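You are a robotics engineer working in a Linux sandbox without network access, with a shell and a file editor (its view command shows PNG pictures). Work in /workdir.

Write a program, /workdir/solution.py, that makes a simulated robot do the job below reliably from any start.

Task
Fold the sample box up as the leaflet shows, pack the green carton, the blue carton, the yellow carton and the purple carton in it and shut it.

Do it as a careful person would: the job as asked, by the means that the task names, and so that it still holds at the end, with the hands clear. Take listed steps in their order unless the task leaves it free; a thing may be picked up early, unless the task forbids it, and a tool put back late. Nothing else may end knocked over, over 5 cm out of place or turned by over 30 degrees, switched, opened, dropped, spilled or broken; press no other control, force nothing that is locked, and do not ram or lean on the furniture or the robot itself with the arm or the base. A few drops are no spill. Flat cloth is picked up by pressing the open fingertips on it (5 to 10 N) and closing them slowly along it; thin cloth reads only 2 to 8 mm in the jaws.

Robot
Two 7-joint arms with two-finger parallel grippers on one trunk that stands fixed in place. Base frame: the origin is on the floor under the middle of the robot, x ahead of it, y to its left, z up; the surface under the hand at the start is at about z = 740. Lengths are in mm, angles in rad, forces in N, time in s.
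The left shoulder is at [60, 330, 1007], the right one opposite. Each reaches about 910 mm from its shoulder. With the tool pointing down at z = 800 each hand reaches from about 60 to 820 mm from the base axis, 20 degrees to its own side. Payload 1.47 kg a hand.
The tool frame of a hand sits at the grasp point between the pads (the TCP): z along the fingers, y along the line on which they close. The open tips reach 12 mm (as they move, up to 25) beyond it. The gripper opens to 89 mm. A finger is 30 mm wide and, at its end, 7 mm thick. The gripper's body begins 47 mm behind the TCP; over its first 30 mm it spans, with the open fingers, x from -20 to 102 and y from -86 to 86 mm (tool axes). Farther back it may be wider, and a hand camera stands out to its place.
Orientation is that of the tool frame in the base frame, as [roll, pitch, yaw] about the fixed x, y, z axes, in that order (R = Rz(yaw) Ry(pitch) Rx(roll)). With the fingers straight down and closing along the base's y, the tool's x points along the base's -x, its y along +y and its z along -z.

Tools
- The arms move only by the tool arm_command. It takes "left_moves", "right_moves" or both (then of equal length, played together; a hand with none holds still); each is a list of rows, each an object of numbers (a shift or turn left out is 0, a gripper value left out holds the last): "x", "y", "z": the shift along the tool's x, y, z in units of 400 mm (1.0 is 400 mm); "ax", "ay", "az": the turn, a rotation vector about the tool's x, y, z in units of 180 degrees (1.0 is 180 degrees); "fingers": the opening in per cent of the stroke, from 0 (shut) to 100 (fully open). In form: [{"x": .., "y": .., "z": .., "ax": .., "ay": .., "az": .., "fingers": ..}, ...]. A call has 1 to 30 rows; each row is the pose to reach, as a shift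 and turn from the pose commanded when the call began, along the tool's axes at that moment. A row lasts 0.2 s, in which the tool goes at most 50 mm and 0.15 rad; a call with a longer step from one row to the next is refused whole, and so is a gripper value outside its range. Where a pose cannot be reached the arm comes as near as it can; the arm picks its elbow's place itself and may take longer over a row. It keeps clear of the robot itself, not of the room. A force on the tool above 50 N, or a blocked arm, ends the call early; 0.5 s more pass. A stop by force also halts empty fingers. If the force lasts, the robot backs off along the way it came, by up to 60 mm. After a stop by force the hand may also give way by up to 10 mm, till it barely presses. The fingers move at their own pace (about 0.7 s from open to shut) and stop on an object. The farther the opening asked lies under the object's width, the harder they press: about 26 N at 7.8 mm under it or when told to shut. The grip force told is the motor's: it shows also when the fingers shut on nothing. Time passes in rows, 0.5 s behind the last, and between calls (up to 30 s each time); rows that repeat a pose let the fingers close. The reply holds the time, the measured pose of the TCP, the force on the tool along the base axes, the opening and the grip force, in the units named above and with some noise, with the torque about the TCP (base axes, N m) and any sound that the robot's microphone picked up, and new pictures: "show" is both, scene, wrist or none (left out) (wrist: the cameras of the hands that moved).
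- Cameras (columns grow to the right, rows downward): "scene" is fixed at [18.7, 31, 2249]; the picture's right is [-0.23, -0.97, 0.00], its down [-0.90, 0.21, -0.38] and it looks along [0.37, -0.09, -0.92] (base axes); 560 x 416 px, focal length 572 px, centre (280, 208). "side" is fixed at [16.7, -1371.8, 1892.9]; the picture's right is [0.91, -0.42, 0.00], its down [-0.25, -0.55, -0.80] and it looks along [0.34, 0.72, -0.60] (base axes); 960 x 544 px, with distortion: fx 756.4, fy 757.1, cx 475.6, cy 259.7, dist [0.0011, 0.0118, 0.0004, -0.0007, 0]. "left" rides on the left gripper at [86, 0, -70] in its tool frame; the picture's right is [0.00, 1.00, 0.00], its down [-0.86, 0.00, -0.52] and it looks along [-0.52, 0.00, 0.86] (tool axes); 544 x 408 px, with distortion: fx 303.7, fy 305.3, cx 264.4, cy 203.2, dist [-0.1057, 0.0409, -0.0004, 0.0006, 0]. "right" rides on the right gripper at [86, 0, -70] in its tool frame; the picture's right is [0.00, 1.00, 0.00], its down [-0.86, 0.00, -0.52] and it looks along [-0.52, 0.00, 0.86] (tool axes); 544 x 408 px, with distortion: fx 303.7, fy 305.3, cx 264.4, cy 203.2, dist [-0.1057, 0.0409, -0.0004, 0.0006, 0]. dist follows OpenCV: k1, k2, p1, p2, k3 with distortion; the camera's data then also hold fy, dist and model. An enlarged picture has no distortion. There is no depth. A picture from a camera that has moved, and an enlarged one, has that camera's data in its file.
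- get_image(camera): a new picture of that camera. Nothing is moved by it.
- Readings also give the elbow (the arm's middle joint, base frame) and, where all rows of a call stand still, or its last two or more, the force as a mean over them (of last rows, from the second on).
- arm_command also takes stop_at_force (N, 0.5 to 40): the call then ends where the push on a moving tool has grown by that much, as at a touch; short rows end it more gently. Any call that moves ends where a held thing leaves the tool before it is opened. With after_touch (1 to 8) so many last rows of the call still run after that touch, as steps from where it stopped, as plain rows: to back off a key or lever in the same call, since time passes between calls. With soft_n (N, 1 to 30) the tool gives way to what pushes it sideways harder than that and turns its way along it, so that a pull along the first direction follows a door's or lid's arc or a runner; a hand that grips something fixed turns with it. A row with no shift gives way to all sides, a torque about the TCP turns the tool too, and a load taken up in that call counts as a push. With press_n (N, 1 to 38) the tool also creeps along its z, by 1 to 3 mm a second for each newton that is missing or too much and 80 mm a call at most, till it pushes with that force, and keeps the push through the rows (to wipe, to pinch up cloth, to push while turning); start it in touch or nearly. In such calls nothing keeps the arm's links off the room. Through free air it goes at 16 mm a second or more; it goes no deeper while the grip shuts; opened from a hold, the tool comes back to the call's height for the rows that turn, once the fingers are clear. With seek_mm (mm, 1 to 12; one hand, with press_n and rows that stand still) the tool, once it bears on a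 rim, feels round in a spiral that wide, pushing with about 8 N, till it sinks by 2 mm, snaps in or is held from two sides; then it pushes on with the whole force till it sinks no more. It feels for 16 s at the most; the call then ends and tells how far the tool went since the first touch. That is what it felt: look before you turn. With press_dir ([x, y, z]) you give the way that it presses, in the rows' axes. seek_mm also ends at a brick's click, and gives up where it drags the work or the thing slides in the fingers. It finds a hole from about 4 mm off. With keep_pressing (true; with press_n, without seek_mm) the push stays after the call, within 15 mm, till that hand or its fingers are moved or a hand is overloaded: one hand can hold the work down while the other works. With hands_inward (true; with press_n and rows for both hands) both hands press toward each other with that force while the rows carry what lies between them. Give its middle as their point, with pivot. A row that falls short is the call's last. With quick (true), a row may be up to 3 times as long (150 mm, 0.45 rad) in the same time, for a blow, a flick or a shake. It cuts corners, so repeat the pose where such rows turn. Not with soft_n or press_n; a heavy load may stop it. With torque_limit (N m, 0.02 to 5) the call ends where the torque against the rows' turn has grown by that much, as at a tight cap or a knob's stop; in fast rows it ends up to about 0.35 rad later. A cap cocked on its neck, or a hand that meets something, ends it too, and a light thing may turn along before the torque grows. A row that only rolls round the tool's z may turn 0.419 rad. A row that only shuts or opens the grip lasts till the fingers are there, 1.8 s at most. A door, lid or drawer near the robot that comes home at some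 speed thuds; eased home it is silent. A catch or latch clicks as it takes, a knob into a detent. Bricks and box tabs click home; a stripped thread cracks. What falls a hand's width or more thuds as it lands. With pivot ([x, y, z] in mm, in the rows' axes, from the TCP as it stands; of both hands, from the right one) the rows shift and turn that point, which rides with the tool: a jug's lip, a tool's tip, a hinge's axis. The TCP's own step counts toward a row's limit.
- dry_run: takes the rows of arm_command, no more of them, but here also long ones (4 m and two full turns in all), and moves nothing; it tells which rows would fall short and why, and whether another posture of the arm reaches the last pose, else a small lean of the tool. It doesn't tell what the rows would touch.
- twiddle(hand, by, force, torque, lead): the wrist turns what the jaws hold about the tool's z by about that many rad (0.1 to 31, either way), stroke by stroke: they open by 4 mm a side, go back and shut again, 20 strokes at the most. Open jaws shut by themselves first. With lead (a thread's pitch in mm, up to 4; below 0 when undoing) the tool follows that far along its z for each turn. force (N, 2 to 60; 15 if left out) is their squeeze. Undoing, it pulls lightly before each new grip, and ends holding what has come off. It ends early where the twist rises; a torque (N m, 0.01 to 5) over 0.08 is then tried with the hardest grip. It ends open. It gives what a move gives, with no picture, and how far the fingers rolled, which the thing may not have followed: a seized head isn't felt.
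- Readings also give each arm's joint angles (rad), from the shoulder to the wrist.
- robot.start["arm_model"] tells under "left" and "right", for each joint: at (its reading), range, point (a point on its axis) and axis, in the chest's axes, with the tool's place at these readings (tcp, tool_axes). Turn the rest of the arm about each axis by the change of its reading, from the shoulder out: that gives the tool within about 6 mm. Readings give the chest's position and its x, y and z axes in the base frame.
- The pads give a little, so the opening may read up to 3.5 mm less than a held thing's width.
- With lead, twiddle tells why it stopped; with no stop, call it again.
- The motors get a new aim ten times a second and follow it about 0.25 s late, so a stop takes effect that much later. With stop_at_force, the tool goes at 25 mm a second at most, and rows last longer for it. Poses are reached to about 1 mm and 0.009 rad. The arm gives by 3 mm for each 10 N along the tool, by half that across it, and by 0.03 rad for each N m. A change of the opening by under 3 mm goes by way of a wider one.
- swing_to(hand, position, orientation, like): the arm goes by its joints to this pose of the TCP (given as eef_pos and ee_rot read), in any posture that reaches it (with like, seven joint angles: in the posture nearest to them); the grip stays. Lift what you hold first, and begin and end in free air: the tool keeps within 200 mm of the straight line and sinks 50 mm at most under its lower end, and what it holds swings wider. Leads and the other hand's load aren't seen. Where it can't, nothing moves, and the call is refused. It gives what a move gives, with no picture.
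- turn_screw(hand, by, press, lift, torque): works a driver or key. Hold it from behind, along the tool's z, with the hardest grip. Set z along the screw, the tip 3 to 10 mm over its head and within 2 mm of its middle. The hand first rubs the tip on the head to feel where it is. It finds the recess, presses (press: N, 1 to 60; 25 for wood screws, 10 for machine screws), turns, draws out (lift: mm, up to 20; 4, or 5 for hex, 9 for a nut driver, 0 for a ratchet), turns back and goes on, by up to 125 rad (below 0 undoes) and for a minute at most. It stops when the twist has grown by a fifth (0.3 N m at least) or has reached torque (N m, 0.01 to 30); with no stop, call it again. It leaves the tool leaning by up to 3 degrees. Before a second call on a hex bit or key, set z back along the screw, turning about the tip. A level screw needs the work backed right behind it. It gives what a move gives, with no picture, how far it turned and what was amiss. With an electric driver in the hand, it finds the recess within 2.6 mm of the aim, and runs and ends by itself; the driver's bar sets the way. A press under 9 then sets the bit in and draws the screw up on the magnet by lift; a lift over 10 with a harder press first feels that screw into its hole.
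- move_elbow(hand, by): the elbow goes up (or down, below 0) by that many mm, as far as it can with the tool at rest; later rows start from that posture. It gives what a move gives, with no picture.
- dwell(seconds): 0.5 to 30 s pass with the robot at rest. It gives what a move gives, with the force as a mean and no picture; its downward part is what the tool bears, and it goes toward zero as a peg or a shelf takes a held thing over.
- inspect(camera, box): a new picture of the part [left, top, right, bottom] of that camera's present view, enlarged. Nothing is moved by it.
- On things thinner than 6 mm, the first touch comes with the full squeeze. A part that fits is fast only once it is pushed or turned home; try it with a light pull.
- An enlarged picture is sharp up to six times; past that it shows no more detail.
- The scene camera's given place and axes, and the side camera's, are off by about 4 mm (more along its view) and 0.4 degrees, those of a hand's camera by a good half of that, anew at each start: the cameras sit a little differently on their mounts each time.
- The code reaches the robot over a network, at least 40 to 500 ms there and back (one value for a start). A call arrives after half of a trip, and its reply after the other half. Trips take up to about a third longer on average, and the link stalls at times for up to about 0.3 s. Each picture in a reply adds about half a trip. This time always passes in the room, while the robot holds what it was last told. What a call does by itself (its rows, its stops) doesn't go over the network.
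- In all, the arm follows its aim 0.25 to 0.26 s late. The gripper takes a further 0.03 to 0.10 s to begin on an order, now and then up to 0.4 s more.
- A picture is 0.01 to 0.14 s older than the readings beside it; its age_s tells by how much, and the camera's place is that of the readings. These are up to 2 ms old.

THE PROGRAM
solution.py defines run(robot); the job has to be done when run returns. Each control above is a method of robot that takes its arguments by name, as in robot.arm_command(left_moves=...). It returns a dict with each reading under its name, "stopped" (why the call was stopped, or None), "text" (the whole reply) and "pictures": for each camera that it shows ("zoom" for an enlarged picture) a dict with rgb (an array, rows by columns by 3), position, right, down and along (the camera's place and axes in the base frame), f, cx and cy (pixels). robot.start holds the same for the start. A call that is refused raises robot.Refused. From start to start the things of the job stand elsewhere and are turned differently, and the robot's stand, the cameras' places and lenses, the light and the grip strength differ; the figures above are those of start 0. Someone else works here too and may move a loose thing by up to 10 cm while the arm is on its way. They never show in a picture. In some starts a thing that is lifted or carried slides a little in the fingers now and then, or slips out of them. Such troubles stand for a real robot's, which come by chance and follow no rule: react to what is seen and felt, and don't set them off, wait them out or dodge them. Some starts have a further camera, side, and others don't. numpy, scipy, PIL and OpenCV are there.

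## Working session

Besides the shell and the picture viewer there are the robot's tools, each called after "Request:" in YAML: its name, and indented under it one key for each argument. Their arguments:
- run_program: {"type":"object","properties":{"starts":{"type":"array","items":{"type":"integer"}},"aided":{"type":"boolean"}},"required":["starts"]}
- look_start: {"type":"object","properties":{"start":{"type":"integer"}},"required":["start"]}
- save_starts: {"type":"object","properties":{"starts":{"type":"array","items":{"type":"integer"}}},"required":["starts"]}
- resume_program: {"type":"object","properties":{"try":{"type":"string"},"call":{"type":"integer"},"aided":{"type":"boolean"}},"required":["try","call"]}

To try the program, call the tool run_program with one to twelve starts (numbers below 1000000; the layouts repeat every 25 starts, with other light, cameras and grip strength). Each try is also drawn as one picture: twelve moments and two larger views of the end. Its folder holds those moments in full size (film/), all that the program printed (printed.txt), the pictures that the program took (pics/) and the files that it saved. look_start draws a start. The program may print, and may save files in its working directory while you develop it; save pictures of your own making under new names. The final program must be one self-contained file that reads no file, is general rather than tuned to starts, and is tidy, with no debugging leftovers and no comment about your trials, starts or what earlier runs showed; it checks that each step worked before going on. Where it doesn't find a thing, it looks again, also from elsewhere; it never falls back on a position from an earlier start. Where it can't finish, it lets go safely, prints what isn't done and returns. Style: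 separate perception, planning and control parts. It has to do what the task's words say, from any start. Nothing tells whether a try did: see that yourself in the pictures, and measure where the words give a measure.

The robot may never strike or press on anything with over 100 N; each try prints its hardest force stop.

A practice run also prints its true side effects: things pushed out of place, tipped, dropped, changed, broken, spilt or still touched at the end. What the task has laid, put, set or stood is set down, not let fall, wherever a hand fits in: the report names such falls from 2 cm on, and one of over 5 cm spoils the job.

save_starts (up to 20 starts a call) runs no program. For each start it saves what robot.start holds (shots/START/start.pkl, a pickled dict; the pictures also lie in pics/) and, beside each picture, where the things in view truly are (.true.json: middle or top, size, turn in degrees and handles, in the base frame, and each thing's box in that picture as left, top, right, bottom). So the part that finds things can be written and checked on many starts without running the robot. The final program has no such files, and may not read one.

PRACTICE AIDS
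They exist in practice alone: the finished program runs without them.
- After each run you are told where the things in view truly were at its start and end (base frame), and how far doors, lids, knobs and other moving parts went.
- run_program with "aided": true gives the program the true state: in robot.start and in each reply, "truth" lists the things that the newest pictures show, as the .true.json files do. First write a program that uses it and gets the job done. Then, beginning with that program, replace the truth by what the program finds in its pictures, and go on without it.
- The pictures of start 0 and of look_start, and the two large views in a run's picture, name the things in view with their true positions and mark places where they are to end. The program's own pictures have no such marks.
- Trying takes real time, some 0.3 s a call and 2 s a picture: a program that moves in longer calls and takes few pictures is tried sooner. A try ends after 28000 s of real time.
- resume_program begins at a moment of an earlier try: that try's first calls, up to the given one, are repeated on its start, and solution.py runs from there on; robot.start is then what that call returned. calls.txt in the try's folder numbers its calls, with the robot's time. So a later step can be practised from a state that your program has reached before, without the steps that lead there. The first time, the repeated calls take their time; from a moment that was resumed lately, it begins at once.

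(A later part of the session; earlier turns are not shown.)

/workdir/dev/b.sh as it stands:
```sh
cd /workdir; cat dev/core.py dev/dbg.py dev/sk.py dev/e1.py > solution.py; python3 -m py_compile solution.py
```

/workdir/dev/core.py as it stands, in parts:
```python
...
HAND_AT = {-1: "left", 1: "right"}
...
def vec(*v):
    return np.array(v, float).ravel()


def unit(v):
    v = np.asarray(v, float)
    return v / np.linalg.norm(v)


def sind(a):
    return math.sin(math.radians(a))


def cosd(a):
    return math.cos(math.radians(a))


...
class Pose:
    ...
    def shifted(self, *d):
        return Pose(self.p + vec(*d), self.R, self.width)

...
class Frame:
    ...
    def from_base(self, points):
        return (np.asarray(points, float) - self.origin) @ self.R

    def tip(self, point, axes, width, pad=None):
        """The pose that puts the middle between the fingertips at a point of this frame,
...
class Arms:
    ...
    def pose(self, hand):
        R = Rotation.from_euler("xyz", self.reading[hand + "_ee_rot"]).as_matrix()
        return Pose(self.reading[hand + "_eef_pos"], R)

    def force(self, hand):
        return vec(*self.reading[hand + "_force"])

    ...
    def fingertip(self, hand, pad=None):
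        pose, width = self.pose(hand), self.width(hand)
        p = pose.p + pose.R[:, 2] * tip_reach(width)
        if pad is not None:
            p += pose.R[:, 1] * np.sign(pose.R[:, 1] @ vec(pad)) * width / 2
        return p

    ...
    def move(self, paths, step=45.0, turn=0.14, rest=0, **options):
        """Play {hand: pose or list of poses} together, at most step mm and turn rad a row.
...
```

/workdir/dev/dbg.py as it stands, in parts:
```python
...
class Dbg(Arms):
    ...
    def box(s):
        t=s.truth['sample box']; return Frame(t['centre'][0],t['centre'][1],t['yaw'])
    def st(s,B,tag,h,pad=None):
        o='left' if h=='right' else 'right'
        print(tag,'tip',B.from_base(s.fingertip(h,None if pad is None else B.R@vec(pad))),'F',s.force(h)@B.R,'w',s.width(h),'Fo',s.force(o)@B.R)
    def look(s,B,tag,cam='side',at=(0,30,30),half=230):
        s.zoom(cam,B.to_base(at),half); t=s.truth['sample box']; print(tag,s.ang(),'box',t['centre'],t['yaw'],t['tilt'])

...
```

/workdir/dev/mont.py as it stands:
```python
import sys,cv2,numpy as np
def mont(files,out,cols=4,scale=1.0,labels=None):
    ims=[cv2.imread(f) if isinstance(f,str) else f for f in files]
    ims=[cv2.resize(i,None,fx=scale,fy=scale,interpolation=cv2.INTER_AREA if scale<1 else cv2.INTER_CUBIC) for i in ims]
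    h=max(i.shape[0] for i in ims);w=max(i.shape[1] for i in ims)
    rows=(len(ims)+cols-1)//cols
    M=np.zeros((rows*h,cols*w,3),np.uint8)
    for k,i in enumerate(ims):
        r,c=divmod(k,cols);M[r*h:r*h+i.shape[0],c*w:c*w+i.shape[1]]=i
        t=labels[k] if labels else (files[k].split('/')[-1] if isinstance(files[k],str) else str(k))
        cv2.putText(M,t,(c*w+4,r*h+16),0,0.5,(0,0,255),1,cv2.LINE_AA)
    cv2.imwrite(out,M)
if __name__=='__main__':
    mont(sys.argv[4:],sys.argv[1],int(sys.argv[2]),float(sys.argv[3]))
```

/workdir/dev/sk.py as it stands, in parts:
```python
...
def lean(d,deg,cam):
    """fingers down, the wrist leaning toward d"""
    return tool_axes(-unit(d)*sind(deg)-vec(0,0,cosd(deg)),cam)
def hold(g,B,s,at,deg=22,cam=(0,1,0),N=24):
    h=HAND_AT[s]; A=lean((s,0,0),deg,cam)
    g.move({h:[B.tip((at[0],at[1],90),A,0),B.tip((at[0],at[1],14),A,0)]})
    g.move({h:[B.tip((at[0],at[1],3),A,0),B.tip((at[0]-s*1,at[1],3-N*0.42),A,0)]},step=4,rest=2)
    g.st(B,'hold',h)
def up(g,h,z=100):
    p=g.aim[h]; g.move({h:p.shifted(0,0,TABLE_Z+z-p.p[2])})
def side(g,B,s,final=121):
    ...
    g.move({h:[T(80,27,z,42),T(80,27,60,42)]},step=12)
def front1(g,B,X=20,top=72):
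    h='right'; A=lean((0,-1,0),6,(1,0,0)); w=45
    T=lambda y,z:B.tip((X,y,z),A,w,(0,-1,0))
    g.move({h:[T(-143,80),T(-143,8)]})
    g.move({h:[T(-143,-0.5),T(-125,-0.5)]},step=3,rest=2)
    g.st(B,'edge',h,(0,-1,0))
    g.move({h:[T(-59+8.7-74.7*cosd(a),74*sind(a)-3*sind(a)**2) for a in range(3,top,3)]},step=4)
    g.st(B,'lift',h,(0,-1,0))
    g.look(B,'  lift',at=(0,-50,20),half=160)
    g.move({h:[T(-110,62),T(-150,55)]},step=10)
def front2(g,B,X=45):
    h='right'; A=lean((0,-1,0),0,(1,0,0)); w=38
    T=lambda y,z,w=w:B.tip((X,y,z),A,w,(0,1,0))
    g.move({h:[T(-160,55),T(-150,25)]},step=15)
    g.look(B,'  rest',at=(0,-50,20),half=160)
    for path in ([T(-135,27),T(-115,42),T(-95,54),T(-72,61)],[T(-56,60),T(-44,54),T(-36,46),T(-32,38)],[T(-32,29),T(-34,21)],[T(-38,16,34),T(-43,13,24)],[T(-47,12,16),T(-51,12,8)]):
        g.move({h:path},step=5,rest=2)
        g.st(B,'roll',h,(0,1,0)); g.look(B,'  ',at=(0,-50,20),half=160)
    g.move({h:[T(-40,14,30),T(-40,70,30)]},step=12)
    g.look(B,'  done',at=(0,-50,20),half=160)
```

Request:
resume_program:
  try: "012_start11"
  call: 51
  aided: true

```text
start 11: the program ran to its end; ended at 164 s after 22 calls; force stops 0; side effects: sb box is still touched; picture: runs/013_start11/film.png
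truly, at the start (base frame, mm): sample box middle [469.0, 33.0, 741.0], turned -87.0 degrees; green carton middle [609.0, 268.0, 750.0], turned 91.0 degrees; sample box inside top [471.0, 33.0, 743.0], turned -87.0 degrees; blue carton middle [501.0, 304.0, 750.0], turned -3.0 degrees; yellow carton middle [682.0, -224.0, 750.0], turned -24.0 degrees; purple carton middle [582.0, -298.0, 750.0], turned -108.0 degrees; sample box left side middle [463.0, 157.0, 741.0], turned to 0.0 degrees (shut 90.0, open 0.0); sample box left front ear middle [387.0, 153.0, 741.0], turned to 0.0 degrees (shut 90.0, open 0.0); sample box left back ear middle [539.0, 160.0, 741.0], turned to 0.0 degrees (shut 90.0, open 0.0); sample box front wall middle [392.0, 29.0, 741.0], turned to -0.0 degrees (shut 90.0, open 0.0); sample box wall top middle [372.0, 28.0, 741.0], turned to -0.0 degrees (shut 90.0, open 0.0); red plug middle [390.0, -506.0, 746.0], turned 177.0 degrees; sample box inner wall middle [351.0, 27.0, 741.0], turned to 0.0 degrees (shut 90.0, open 0.0); blue plug middle [501.0, -494.0, 746.0], turned 177.0 degrees; yellow plug middle [538.0, -506.0, 746.0], turned 177.0 degrees; black plug middle [464.0, -482.0, 746.0], turned 177.0 degrees
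truly, at the end (base frame, mm): sample box middle [482.0, 31.0, 741.0], turned -86.0 degrees; green carton middle [609.0, 268.0, 750.0], turned 91.0 degrees; sample box inside top [483.0, 31.0, 743.0], turned -86.0 degrees; blue carton middle [501.0, 304.0, 750.0], turned -3.0 degrees; yellow carton middle [682.0, -224.0, 750.0], turned -24.0 degrees; purple carton middle [582.0, -298.0, 750.0], turned -108.0 degrees; sample box left back ear middle [531.0, 131.0, 766.0], turned to 87.2 degrees (shut 90.0, open 0.0); sample box left side middle [473.0, 145.0, 757.0], turned to 64.4 degrees (shut 90.0, open 0.0); sample box back wall middle [558.0, 37.0, 741.0], turned to 0.2 degrees (shut 90.0, open 0.0); sample box right front ear middle [432.0, -63.0, 763.0], turned to 87.1 degrees (shut 90.0, open 0.0); sample box left front ear middle [417.0, 122.0, 766.0], turned to 85.7 degrees (shut 90.0, open 0.0); sample box front wall middle [405.0, 26.0, 742.0], turned to 0.1 degrees (shut 90.0, open 0.0); sample box wall top middle [384.0, 24.0, 742.0], turned to -0.0 degrees (shut 90.0, open 0.0); sample box right side middle [490.0, -79.0, 759.0], turned to 76.5 degrees (shut 90.0, open 0.0); sample box inner wall middle [364.0, 23.0, 742.0], turned to 0.0 degrees (shut 90.0, open 0.0); sample box lid middle [629.0, 42.0, 742.0], turned to -0.2 degrees (shut 90.0, open 0.0)
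truly, parts that move: sample box left side turns from 90 (shut) to 0 (open) degrees: 0 at the start, 0 to 127.8 on the way, 64.4 at the end; sample box left front ear turns from 90 (shut) to 0 (open) degrees: 0 at the start, 0 to 162 on the way, 85.7 at the end; sample box left back ear turns from 90 (shut) to 0 (open) degrees: 0 at the start, 0 to 162.6 on the way, 87.2 at the end; sample box front wall turns from 90 (shut) to 0 (open) degrees: -0 at the start, -0 to 0.1 on the way, 0.1 at the end; sample box wall top turns from 90 (shut) to 0 (open) degrees: -0 at the start, -0 to -0 on the way, -0 at the end; sample box inner wall turns from 90 (shut) to 0 (open) degrees: 0 at the start, 0 to 0 on the way, 0 at the end; sample box left lid wing turns from 90 (shut) to 0 (open) degrees: 0 at the start, 0 to 0 on the way, -0 at the end; sample box right front ear turns from 90 (shut) to 0 (open) degrees: 0 at the start, 0 to 162.6 on the way, 87.1 at the end
edge tip [  18.8 -130.8    0.5] F [ 1.8 -9.   4.3] w 46.9 Fo [-1.8  1.  17. ]
lift tip [ 17.5 -77.4  67.1] F [ 1.2 -0.3  0.5] w 45.3 Fo [-1.5  2.7 17.1]
   ! taken
  lift rfe=87 rs=76 lbe=87 ls=64 bw=0 lfe=86 fw=0 wt=-0 iw=0 lid=-0 box [482.0, 31.0, 741.0] -86.0 0
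  rest rfe=87 lbe=87 ls=64 bw=0 lfe=86 rbe=85 fw=0 wt=-0 iw=0 lid=-0 box [482.0, 31.0, 741.0] -86.0 0
roll tip [ 42.5 -72.   61.6] F [-0.1  1.4  1. ] w 37.9 Fo [-1.1  2.5 17.1]
   rfe=87 rs=76 lbe=87 ls=64 bw=0 lfe=86 fw=0 wt=-0 iw=0 lid=-0 box [482.0, 31.0, 741.0] -86.0 0
roll tip [ 42.7 -31.6  38.5] F [ 0.2  0.1 -0.7] w 37.9 Fo [-1.1  2.3 17.3]
   rfe=87 rs=76 lbe=87 ls=64 bw=0 lfe=86 rbe=85 fw=0 wt=-0 iw=0 box [482.0, 31.0, 741.0] -86.0 0
roll tip [ 42.5 -33.5  23.3] F [-1.7  0.1 -0.2] w 37.9 Fo [-0.4  2.5 17.4]
   rfe=87 rs=76 lbe=87 ls=64 bw=0 lfe=86 rbe=85 fw=0 wt=-0 iw=0 box [482.0, 31.0, 741.0] -86.0 0
roll tip [ 42.  -43.6  14.5] F [ 0.4 -0.1 -0.7] w 23.7 Fo [ 0.2  1.4 16.6]
   rfe=87 rs=76 lbe=87 ls=64 bw=0 lfe=86 rbe=85 fw=0 wt=-0 iw=0 box [482.0, 31.0, 741.0] -86.0 0
roll tip [ 42.8 -50.7  12.8] F [-0.1 -0.1 -0.1] w 8.0 Fo [-1.1  1.8 18. ]
   rfe=87 rs=76 lbe=87 ls=64 bw=0 lfe=86 rbe=85 fw=0 wt=-0 iw=0 box [482.0, 31.0, 741.0] -86.0 0
  done rfe=87 rs=76 lbe=87 ls=64 bw=0 lfe=86 fw=0 wt=-0 iw=0 lid=-0 box [482.0, 31.0, 741.0] -86.0 0
```

```bash
cd /workdir; d=$(ls -d runs/*|tail -1); python3 dev/mont.py dev/m1.png 3 0.62 $(ls $d/pics/*zoom.png|tail -9)
```

```text
(no output)
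```

View /workdir/dev/m1.png

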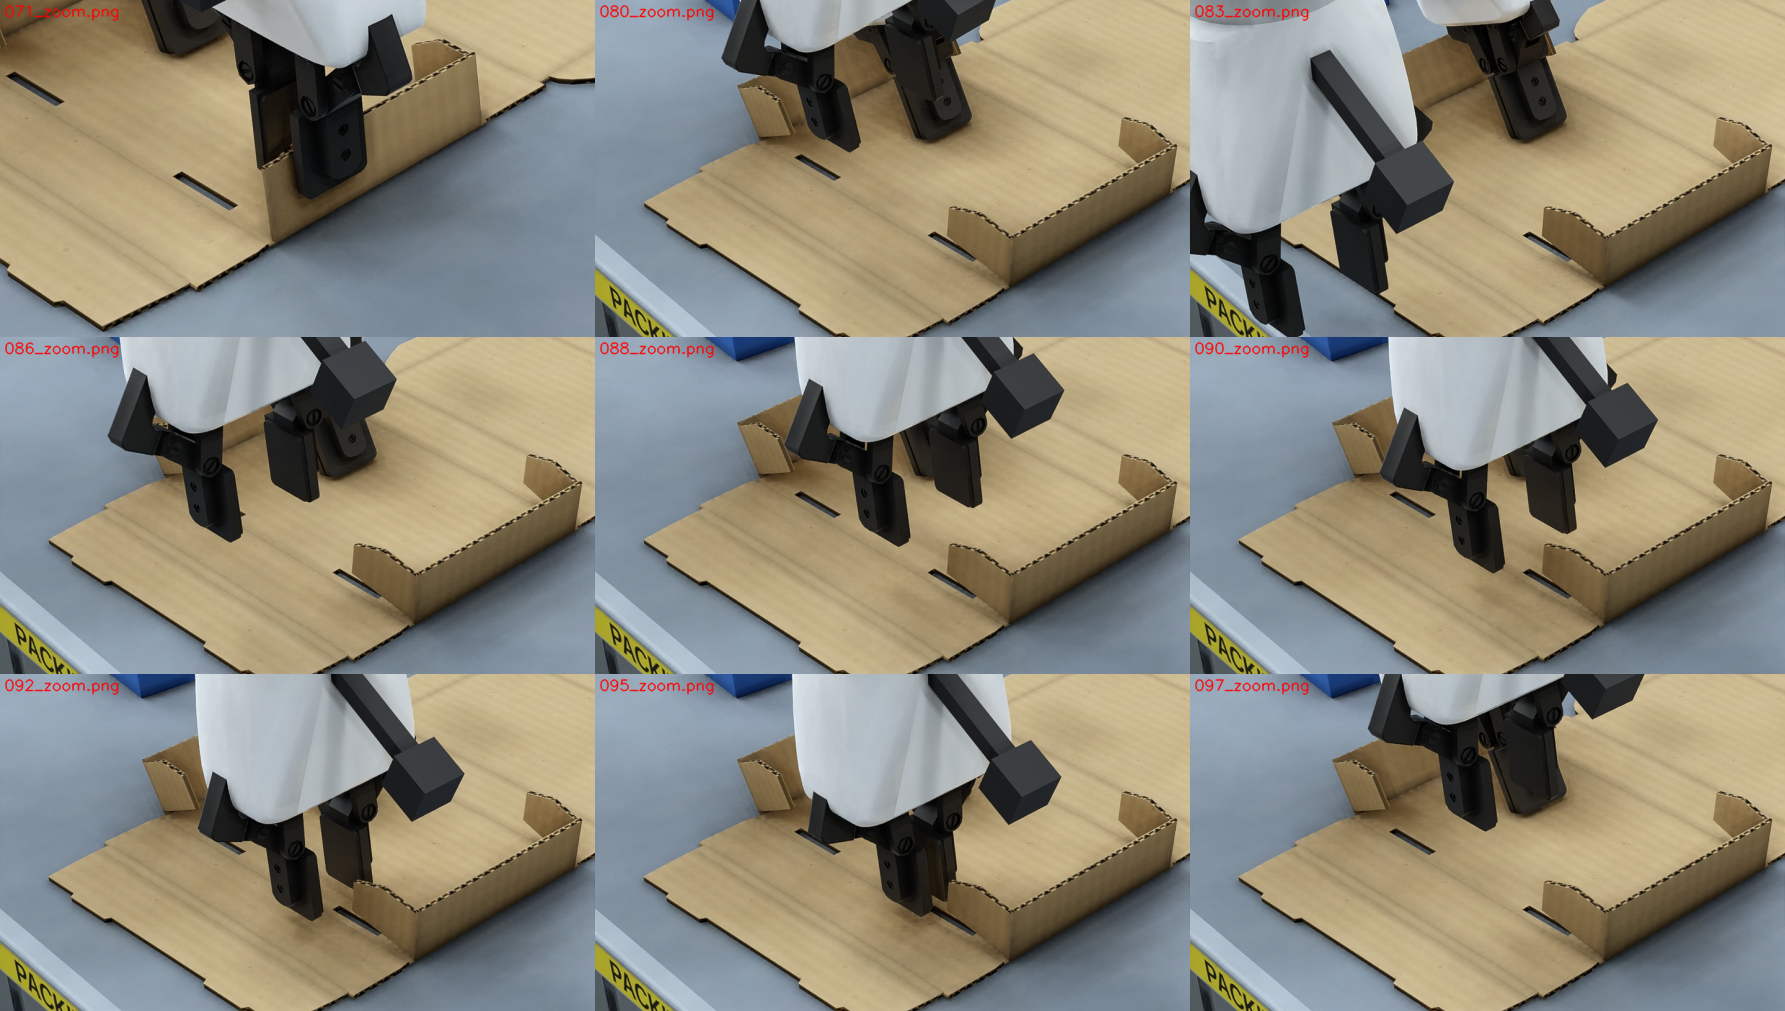

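```bash
cd /workdir; python3 - <<'E'
s=open('/workdir/dev/sk.py').read()
a=s.index("def hold"); b=s.index("def up")
s=s[:a]+'''def press(g,h,N):
    R=g.aim[h].R
    g.move({h:g.aim[h]},rest=6,press_n=N,keep_pressing=True,press_dir=(R.T@vec(0,0,-1)).tolist())
    g.aim[h]=g.pose(h).shifted(0,0,-0.4*N)
def hold(g,B,s,at,deg=22,cam=(0,1,0),N=30):
    h=HAND_AT[s]; A=lean((s,0,0),deg,cam)
    g.move({h:[B.tip((at[0],at[1],90),A,0),B.tip((at[0],at[1],12),A,0)]},rest=1)
    g.aim[h]=g.pose(h)
    g.move({h:[B.tip((at[0],at[1],3),A,0),B.tip((at[0],at[1]-1.5,-3),A,0)]},step=3)
    press(g,h,N)
    g.st(B,'hold',h)
def pry(g,B,h,edge,out,cam,L,top,push=14,w=45,shorten=0):
    out=unit(out); edge=vec(edge); A=lean(out,6,cam)
    T=lambda d,z:B.tip(edge+out*d+vec(0,0,z),A,w,out)
    g.move({h:[T(8,80),T(8,8)]},rest=1); g.aim[h]=g.pose(h)
    g.move({h:[T(8,-0.5),T(-9,-0.5)]},step=3,rest=2)
    g.st(B,'edge',h,out)
    F=g.force(h)@B.R@out
    d=-9-np.clip((push-F)/1.1,-4,9)
    g.move({h:[T(d,-0.5)]+[T(d-L*(1-cosd(a))-shorten*min(1,a/25),L*sind(a)-3*sind(a)**2) for a in np.linspace(0,top,15)[1:]]},step=4)
    g.st(B,'lift %.1f'%d,h,out)
    return T
'''+s[b:]
a=s.index("def front1"); b=s.index("def front2")
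s=s[:a]+'''def front1(g,B,X=20,top=62):
    h='right'
    T=pry(g,B,h,(X,-133.7,0),(0,-1,0),(1,0,0),74.7,top,shorten=3)
    g.look(B,'  lift',at=(0,-50,20),half=160)
    g.move({h:[T(-24,62),T(16,55)]},step=10)
'''+s[b:]
open('/workdir/dev/sk.py','w').write(s)
E
cat > dev/e1.py <<'E'

def run(robot):
    g=Dbg(robot); B=g.box()
    press(g,'left',30); g.st(B,'hold','left')
    up(g,'right',130)
    g.move({'right':B.tip((120,-143,110),lean((0,-1,0),6,(1,0,0)),45)})
    g.look(B,'held'); B=g.box()
    front1(g,B); front2(g,B)
E
sh dev/b.sh
```

```text
(no output)
```

Request:
resume_program:
  try: "012_start11"
  call: 51
  aided: true

```text
start 11: the program ran to its end; ended at 167 s after 24 calls; force stops 0; side effects: sb box is still touched; picture: runs/014_start11/film.png
truly, at the start (base frame, mm): sample box middle [469.0, 33.0, 741.0], turned -87.0 degrees; green carton middle [609.0, 268.0, 750.0], turned 91.0 degrees; sample box inside top [471.0, 33.0, 743.0], turned -87.0 degrees; blue carton middle [501.0, 304.0, 750.0], turned -3.0 degrees; yellow carton middle [682.0, -224.0, 750.0], turned -24.0 degrees; purple carton middle [582.0, -298.0, 750.0], turned -108.0 degrees; sample box left side middle [463.0, 157.0, 741.0], turned to 0.0 degrees (shut 90.0, open 0.0); sample box left front ear middle [387.0, 153.0, 741.0], turned to 0.0 degrees (shut 90.0, open 0.0); sample box left back ear middle [539.0, 160.0, 741.0], turned to 0.0 degrees (shut 90.0, open 0.0); sample box front wall middle [392.0, 29.0, 741.0], turned to -0.0 degrees (shut 90.0, open 0.0); sample box wall top middle [372.0, 28.0, 741.0], turned to -0.0 degrees (shut 90.0, open 0.0); red plug middle [390.0, -506.0, 746.0], turned 177.0 degrees; sample box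 inner wall middle [351.0, 27.0, 741.0], turned to 0.0 degrees (shut 90.0, open 0.0); blue plug middle [501.0, -494.0, 746.0], turned 177.0 degrees; yellow plug middle [538.0, -506.0, 746.0], turned 177.0 degrees; black plug middle [464.0, -482.0, 746.0], turned 177.0 degrees
truly, at the end (base frame, mm): sample box middle [485.0, 30.0, 741.0], turned -85.0 degrees; green carton middle [609.0, 268.0, 750.0], turned 91.0 degrees; sample box inside top [487.0, 31.0, 743.0], turned -85.0 degrees; blue carton middle [501.0, 304.0, 750.0], turned -3.0 degrees; yellow carton middle [682.0, -224.0, 750.0], turned -24.0 degrees; purple carton middle [582.0, -298.0, 750.0], turned -108.0 degrees; sample box left back ear middle [534.0, 130.0, 766.0], turned to 87.2 degrees (shut 90.0, open 0.0); sample box left side middle [476.0, 144.0, 757.0], turned to 64.4 degrees (shut 90.0, open 0.0); sample box back wall middle [561.0, 37.0, 741.0], turned to 0.3 degrees (shut 90.0, open 0.0); sample box right front ear middle [437.0, -64.0, 763.0], turned to 92.1 degrees (shut 90.0, open 0.0); sample box left front ear middle [420.0, 120.0, 766.0], turned to 85.7 degrees (shut 90.0, open 0.0); sample box front wall middle [408.0, 24.0, 741.0], turned to -0.0 degrees (shut 90.0, open 0.0); sample box wall top middle [388.0, 23.0, 742.0], turned to 1.2 degrees (shut 90.0, open 0.0); sample box inner wall middle [367.0, 21.0, 742.0], turned to -1.3 degrees (shut 90.0, open 0.0); sample box right side middle [494.0, -80.0, 759.0], turned to 76.5 degrees (shut 90.0, open 0.0); sample box lid middle [633.0, 42.0, 742.0], turned to -0.2 degrees (shut 90.0, open 0.0)
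truly, parts that move: sample box left side turns from 90 (shut) to 0 (open) degrees: 0 at the start, 0 to 64.4 on the way, 64.4 at the end; sample box left front ear turns from 90 (shut) to 0 (open) degrees: 0 at the start, 0 to 85.8 on the way, 85.7 at the end; sample box left back ear turns from 90 (shut) to 0 (open) degrees: 0 at the start, 0 to 87.2 on the way, 87.2 at the end; sample box front wall turns from 90 (shut) to 0 (open) degrees: -0 at the start, -0 to -0 on the way, -0 at the end; sample box wall top turns from 90 (shut) to 0 (open) degrees: -0 at the start, -0 to 1.2 on the way, 1.2 at the end; sample box inner wall turns from 90 (shut) to 0 (open) degrees: 0 at the start, -1.3 to 0 on the way, -1.3 at the end; sample box right front ear turns from 90 (shut) to 0 (open) degrees: 162.6 at the start, 92.1 to 162.6 on the way, 92.1 at the end; sample box right side turns from 90 (shut) to 0 (open) degrees: 92.8 at the start, 76.5 to 92.8 on the way, 76.5 at the end
hold tip [-34.8  17.7   3. ] F [-4.1 -6.8 29.6] w 0.1 Fo [4.4 0.7 1.4]
   ! taken
held rfe=92 lbe=87 ls=64 bw=0 lfe=86 rbe=86 fw=0 wt=-0 iw=-0 lid=-0 llw=0 box [479.0, 31.0, 741.0] -86.0 0
edge tip [  18.5 -131.8    0.4] F [  1.3 -11.7   8.4] w 47.3 Fo [-4.1 -3.  29.4]
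lift -11.1 tip [ 19.3 -78.4  63.2] F [-0.2  0.6 -0.2] w 45.1 Fo [-2.2 -0.8 31.1]
  lift rfe=92 rs=76 lbe=87 ls=64 bw=0 lfe=86 fw=-0 wt=1 iw=-1 lid=-0 box [485.0, 31.0, 741.0] -85.0 0
  rest rfe=92 lbe=87 ls=64 bw=0 lfe=86 rbe=85 fw=-0 wt=1 iw=-1 lid=-0 llw=0 box [485.0, 31.0, 741.0] -85.0 0
roll tip [ 44.2 -70.7  60.1] F [-0.9  0.4 -0.3] w 37.9 Fo [-2.  -0.7 29.9]
   rfe=92 rs=76 lbe=87 ls=64 bw=0 lfe=86 fw=-0 wt=1 iw=-1 lid=-0 box [485.0, 31.0, 741.0] -85.0 0
roll tip [ 43.6 -30.5  37.6] F [ 0.5 -0.5  0.3] w 37.9 Fo [-2.4 -0.1 31. ]
   rfe=92 rs=76 lbe=87 ls=64 bw=0 lfe=86 rbe=85 fw=-0 wt=1 iw=-1 box [485.0, 30.0, 741.0] -85.0 0
roll tip [ 43.9 -32.9  21.5] F [-0.9  0.3 -0.2] w 37.9 Fo [-2.5 -0.5 30.7]
   rfe=92 rs=76 lbe=87 ls=64 bw=0 lfe=86 rbe=85 fw=-0 wt=1 iw=-1 box [485.0, 30.0, 741.0] -85.0 0
roll tip [ 43.7 -41.8  12.7] F [ 0.8  0.2 -0.7] w 24.2 Fo [-2.   0.2 30.7]
   rfe=92 rs=76 lbe=87 ls=64 bw=0 lfe=86 rbe=85 fw=-0 wt=1 iw=-1 box [485.0, 30.0, 741.0] -85.0 0
roll tip [ 44.1 -50.1  11.2] F [0.  0.1 0.7] w 7.7 Fo [-2.7 -0.4 30.6]
   rfe=92 rs=76 lbe=87 ls=64 bw=0 lfe=86 rbe=85 fw=-0 wt=1 iw=-1 box [485.0, 30.0, 741.0] -85.0 0
  done rfe=92 rs=76 lbe=87 ls=64 bw=0 lfe=86 fw=-0 wt=1 iw=-1 lid=-0 box [485.0, 30.0, 741.0] -85.0 0
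```

```bash
cd /workdir; d=$(ls -d runs/*|tail -1); python3 dev/mont.py dev/m1.png 4 0.5 $(ls $d/pics/*zoom.png|tail -8)
```

```text
(no output)
```

View /workdir/dev/m1.png

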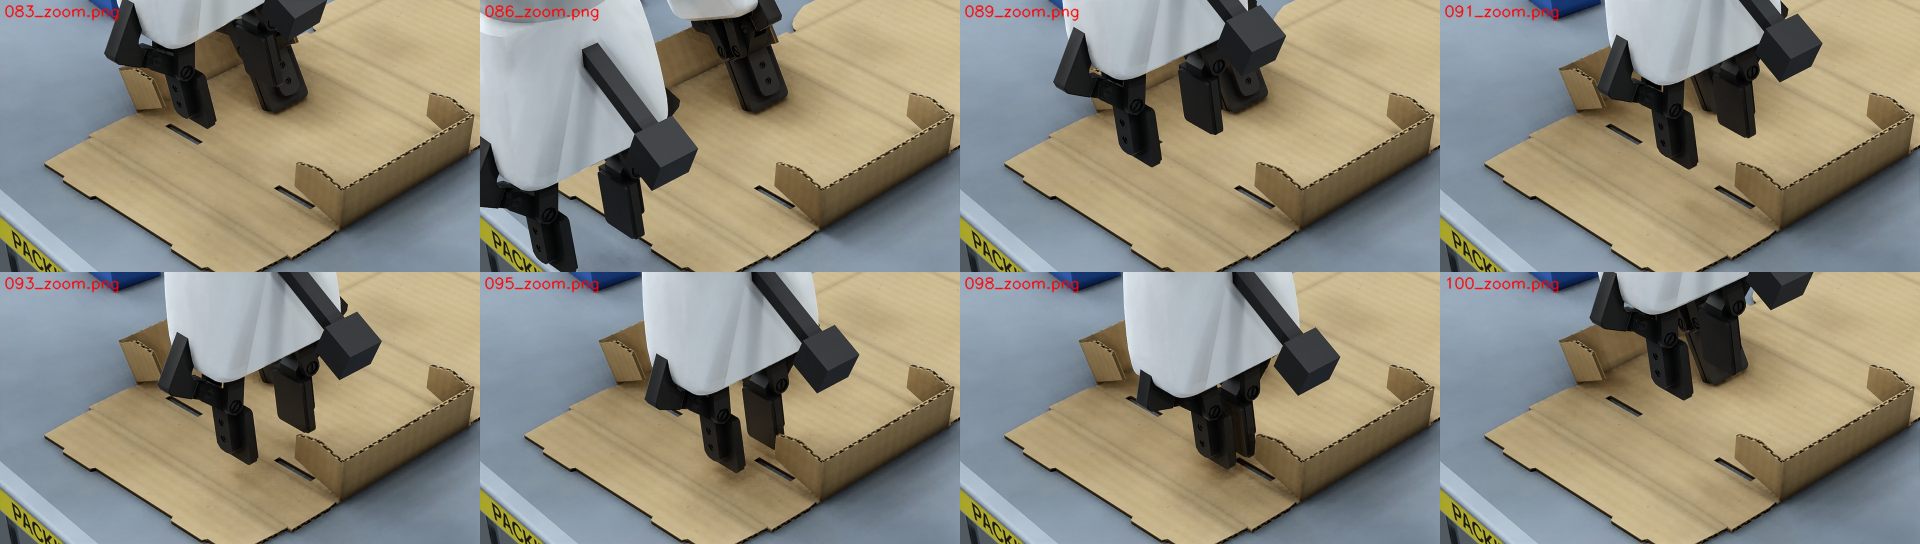

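```bash
cd /workdir; python3 - <<'E'
s=open('/workdir/dev/sk.py').read()
a=s.index("def press"); b=s.index("def pry")
s=s[:a]+'''def press(g,B,h,N,side=(0,0)):
    want=-B.R@vec(side[0],side[1],-N)
    for i in range(4):
        e=want-g.force(h)
        if np.abs(e).max()<2: break
        g.move({h:g.aim[h].shifted(-e*vec(0.4,0.4,0.36))},step=3,rest=2)
        print('   press',B.from_base(g.fingertip(h)),g.force(h)@B.R,B.from_base(g.aim[h].p)-B.from_base(g.pose(h).p))
def hold(g,B,s,at,deg=22,cam=(0,1,0),N=28,side=(0,0)):
    h=HAND_AT[s]; A=lean((s,0,0),deg,cam)
    g.move({h:[B.tip((at[0],at[1],90),A,0),B.tip((at[0],at[1],12),A,0)]},rest=1)
    g.aim[h]=g.pose(h)
    g.move({h:[B.tip((at[0],at[1],3),A,0),B.tip((at[0]+s*1.5,at[1]-4,3-0.4*N),A,0)]},step=3,rest=2)
    g.st(B,'hold',h)
    press(g,B,h,N,side)
'''+s[b:]
open('/workdir/dev/sk.py','w').write(s)
s=open('/workdir/dev/dbg.py').read()
s=s.replace("'Fo',s.force(o)@B.R)","'Fo',s.force(o)@B.R,'o',B.from_base(s.fingertip(o)))")
open('/workdir/dev/dbg.py','w').write(s)
E
cat > dev/e1.py <<'E'

def run(robot):
    g=Dbg(robot); B=g.box()
    g.aim['left']=B.tip((-34,20,3-24*.42),lean((-1,0,0),22,(0,1,0)),0)
    up(g,'right',130)
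    press(g,B,'left',30,(0,-6))
    g.move({'right':B.tip((120,-143,110),lean((0,-1,0),6,(1,0,0)),45)})
    g.look(B,'held'); B=g.box()
    h='right';out=vec(0,-1,0); edge=vec(20,-133.7,0); A=lean(out,6,(1,0,0)); L=74.7
    T=lambda d,z:B.tip(edge+out*d+vec(0,0,z),A,45,out)
    g.move({h:[T(8,80),T(8,8)]},rest=1); g.aim[h]=g.pose(h)
    g.move({h:[T(8,-0.2),T(-9,-0.2)]},step=3,rest=2)
    g.st(B,'edge',h,out)
    F=g.force(h)@B.R@out
    d=-9-np.clip((13-F)/1.1,-4,9)
    for a in (3,6,10,15,20,28,40):
        g.move({h:T(d-L*(1-cosd(a))-3*min(1,a/25),L*sind(a)-3*sind(a)**2)},step=4,rest=1)
        g.st(B,'a%d'%a,h,out)
        if a in (6,15,28,40): g.look(B,' ',at=(0,-90,20),half=140)
E
sh dev/b.sh
```

```text
(no output)
```

Request:
resume_program:
  try: "012_start11"
  call: 51
  aided: true

```text
start 11: the program ran to its end; ended at 152 s after 21 calls; force stops 0; side effects: sb box is still touched; picture: runs/015_start11/film.png
truly, at the start (base frame, mm): sample box middle [469.0, 33.0, 741.0], turned -87.0 degrees; green carton middle [609.0, 268.0, 750.0], turned 91.0 degrees; sample box inside top [471.0, 33.0, 743.0], turned -87.0 degrees; blue carton middle [501.0, 304.0, 750.0], turned -3.0 degrees; yellow carton middle [682.0, -224.0, 750.0], turned -24.0 degrees; purple carton middle [582.0, -298.0, 750.0], turned -108.0 degrees; sample box left side middle [463.0, 157.0, 741.0], turned to 0.0 degrees (shut 90.0, open 0.0); sample box left front ear middle [387.0, 153.0, 741.0], turned to 0.0 degrees (shut 90.0, open 0.0); sample box left back ear middle [539.0, 160.0, 741.0], turned to 0.0 degrees (shut 90.0, open 0.0); sample box front wall middle [392.0, 29.0, 741.0], turned to -0.0 degrees (shut 90.0, open 0.0); sample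 box wall top middle [372.0, 28.0, 741.0], turned to -0.0 degrees (shut 90.0, open 0.0); red plug middle [390.0, -506.0, 746.0], turned 177.0 degrees; sample box inner wall middle [351.0, 27.0, 741.0], turned to 0.0 degrees (shut 90.0, open 0.0); blue plug middle [501.0, -494.0, 746.0], turned 177.0 degrees; yellow plug middle [538.0, -506.0, 746.0], turned 177.0 degrees; black plug middle [464.0, -482.0, 746.0], turned 177.0 degrees
truly, at the end (base frame, mm): sample box middle [480.0, 31.0, 741.0], turned -86.0 degrees; green carton middle [609.0, 268.0, 750.0], turned 91.0 degrees; sample box inside top [482.0, 32.0, 743.0], turned -86.0 degrees; yellow carton middle [682.0, -224.0, 750.0], turned -24.0 degrees; purple carton middle [582.0, -298.0, 750.0], turned -108.0 degrees; sample box left back ear middle [529.0, 131.0, 766.0], turned to 87.2 degrees (shut 90.0, open 0.0); sample box left side middle [471.0, 145.0, 757.0], turned to 64.4 degrees (shut 90.0, open 0.0); sample box front wall middle [403.0, 25.0, 741.0], turned to -0.0 degrees (shut 90.0, open 0.0); sample box wall top middle [382.0, 24.0, 742.0], turned to 6.6 degrees (shut 90.0, open 0.0); sample box back wall middle [556.0, 37.0, 741.0], turned to 0.2 degrees (shut 90.0, open 0.0); sample box inner wall middle [362.0, 22.0, 744.0], turned to -1.4 degrees (shut 90.0, open 0.0); sample box left front ear middle [415.0, 122.0, 766.0], turned to 85.7 degrees (shut 90.0, open 0.0); sample box right front ear middle [430.0, -63.0, 763.0], turned to 87.1 degrees (shut 90.0, open 0.0); sample box right side middle [488.0, -79.0, 759.0], turned to 76.5 degrees (shut 90.0, open 0.0); sample box lid middle [628.0, 43.0, 742.0], turned to -0.2 degrees (shut 90.0, open 0.0); sample box right back ear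 middle [544.0, -55.0, 763.0], turned to 85.4 degrees (shut 90.0, open 0.0)
truly, parts that move: sample box left side turns from 90 (shut) to 0 (open) degrees: 0 at the start, 0 to 64.4 on the way, 64.4 at the end; sample box left front ear turns from 90 (shut) to 0 (open) degrees: 0 at the start, 0 to 85.8 on the way, 85.7 at the end; sample box left back ear turns from 90 (shut) to 0 (open) degrees: 0 at the start, 0 to 87.2 on the way, 87.2 at the end; sample box front wall turns from 90 (shut) to 0 (open) degrees: -0 at the start, -0 to 11.7 on the way, -0 at the end; sample box wall top turns from 90 (shut) to 0 (open) degrees: -0 at the start, -0 to 17.3 on the way, 6.6 at the end; sample box inner wall turns from 90 (shut) to 0 (open) degrees: 0 at the start, -1.4 to 13.8 on the way, -1.4 at the end; sample box right front ear turns from 90 (shut) to 0 (open) degrees: 162.6 at the start, 87.1 to 162.6 on the way, 87.1 at the end; sample box right side turns from 90 (shut) to 0 (open) degrees: 92.8 at the start, 76.5 to 92.8 on the way, 76.5 at the end
   press [-35.   17.4   3.1] [-0.5 -2.2 23.9] [  0.2  -1.  -13.8]
   press [-34.9  17.4   3.1] [-1.7  2.  25.9] [ -0.   -4.1 -16. ]
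   press [-35.1  17.3   3.3] [-0.4  3.6 27.3] [ -0.5  -5.5 -17.6]
   press [-35.1  17.3   3.3] [-0.7  5.8 27.6] [ -0.6  -6.4 -18.6]
   ! taken
held rfe=87 lbe=87 ls=64 bw=0 lfe=86 rbe=86 fw=0 wt=-0 iw=-0 lid=-0 llw=0 box [478.0, 31.0, 741.0] -86.0 0
edge tip [  19.1 -134.     0.6] F [ 0.9 -9.1  6.8] w 47.2 Fo [-0.   5.6 27.7] o [-35.1  16.9   3.3]
a3 tip [  19.7 -132.9    0.8] F [  1.8 -14.6   2. ] w 47.3 Fo [-0.4  5.  26.8] o [-35.2  17.3   3.4]
a6 tip [  20.5 -131.6    4.8] F [  1.6 -13.8   0.7] w 47.3 Fo [ 0.   6.  26.7] o [-35.4  18.    3.5]
  rfe=87 rs=76 lbe=87 ls=64 bw=0 lfe=86 rbe=85 fw=2 wt=2 iw=1 lid=-0 box [479.0, 31.0, 741.0] -86.0 0
a10 tip [  20.8 -130.6    9.5] F [  2.3 -13.7   0.6] w 47.3 Fo [ 0.1  6.4 27.1] o [-35.4  18.2   3.1]
a15 tip [  20.7 -128.4   17.3] F [  3.5 -14.4   2.5] w 47.3 Fo [ 0.   6.  26.1] o [-35.5  18.3   3.1]
  rfe=87 rs=76 lbe=87 ls=64 bw=0 lfe=86 rbe=85 fw=6 wt=8 iw=7 lid=-0 box [480.0, 31.0, 741.0] -86.0 0
a20 tip [  20.5 -126.2   23.2] F [  3.8 -14.7   3.6] w 47.3 Fo [-0.4  7.1 26.9] o [-35.4  18.4   3.1]
a28 tip [  20.8 -120.4   33.3] F [  2.9 -13.2   4.9] w 47.3 Fo [ 0.   7.2 26.4] o [-35.5  18.5   3.1]
  rfe=87 rs=76 lbe=87 ls=64 bw=0 lfe=86 rbe=85 fw=12 wt=17 iw=14 lid=-0 box [480.0, 31.0, 741.0] -86.0 0
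a40 tip [  20.1 -102.4   47.3] F [ 0.2 -0.   0.8] w 44.9 Fo [ 0.2  6.9 26.2] o [-35.5  18.5   3.1]
  rfe=87 rs=76 lbe=87 ls=64 bw=0 lfe=86 rbe=85 fw=-0 wt=7 iw=-1 lid=-0 box [480.0, 31.0, 741.0] -86.0 0
```

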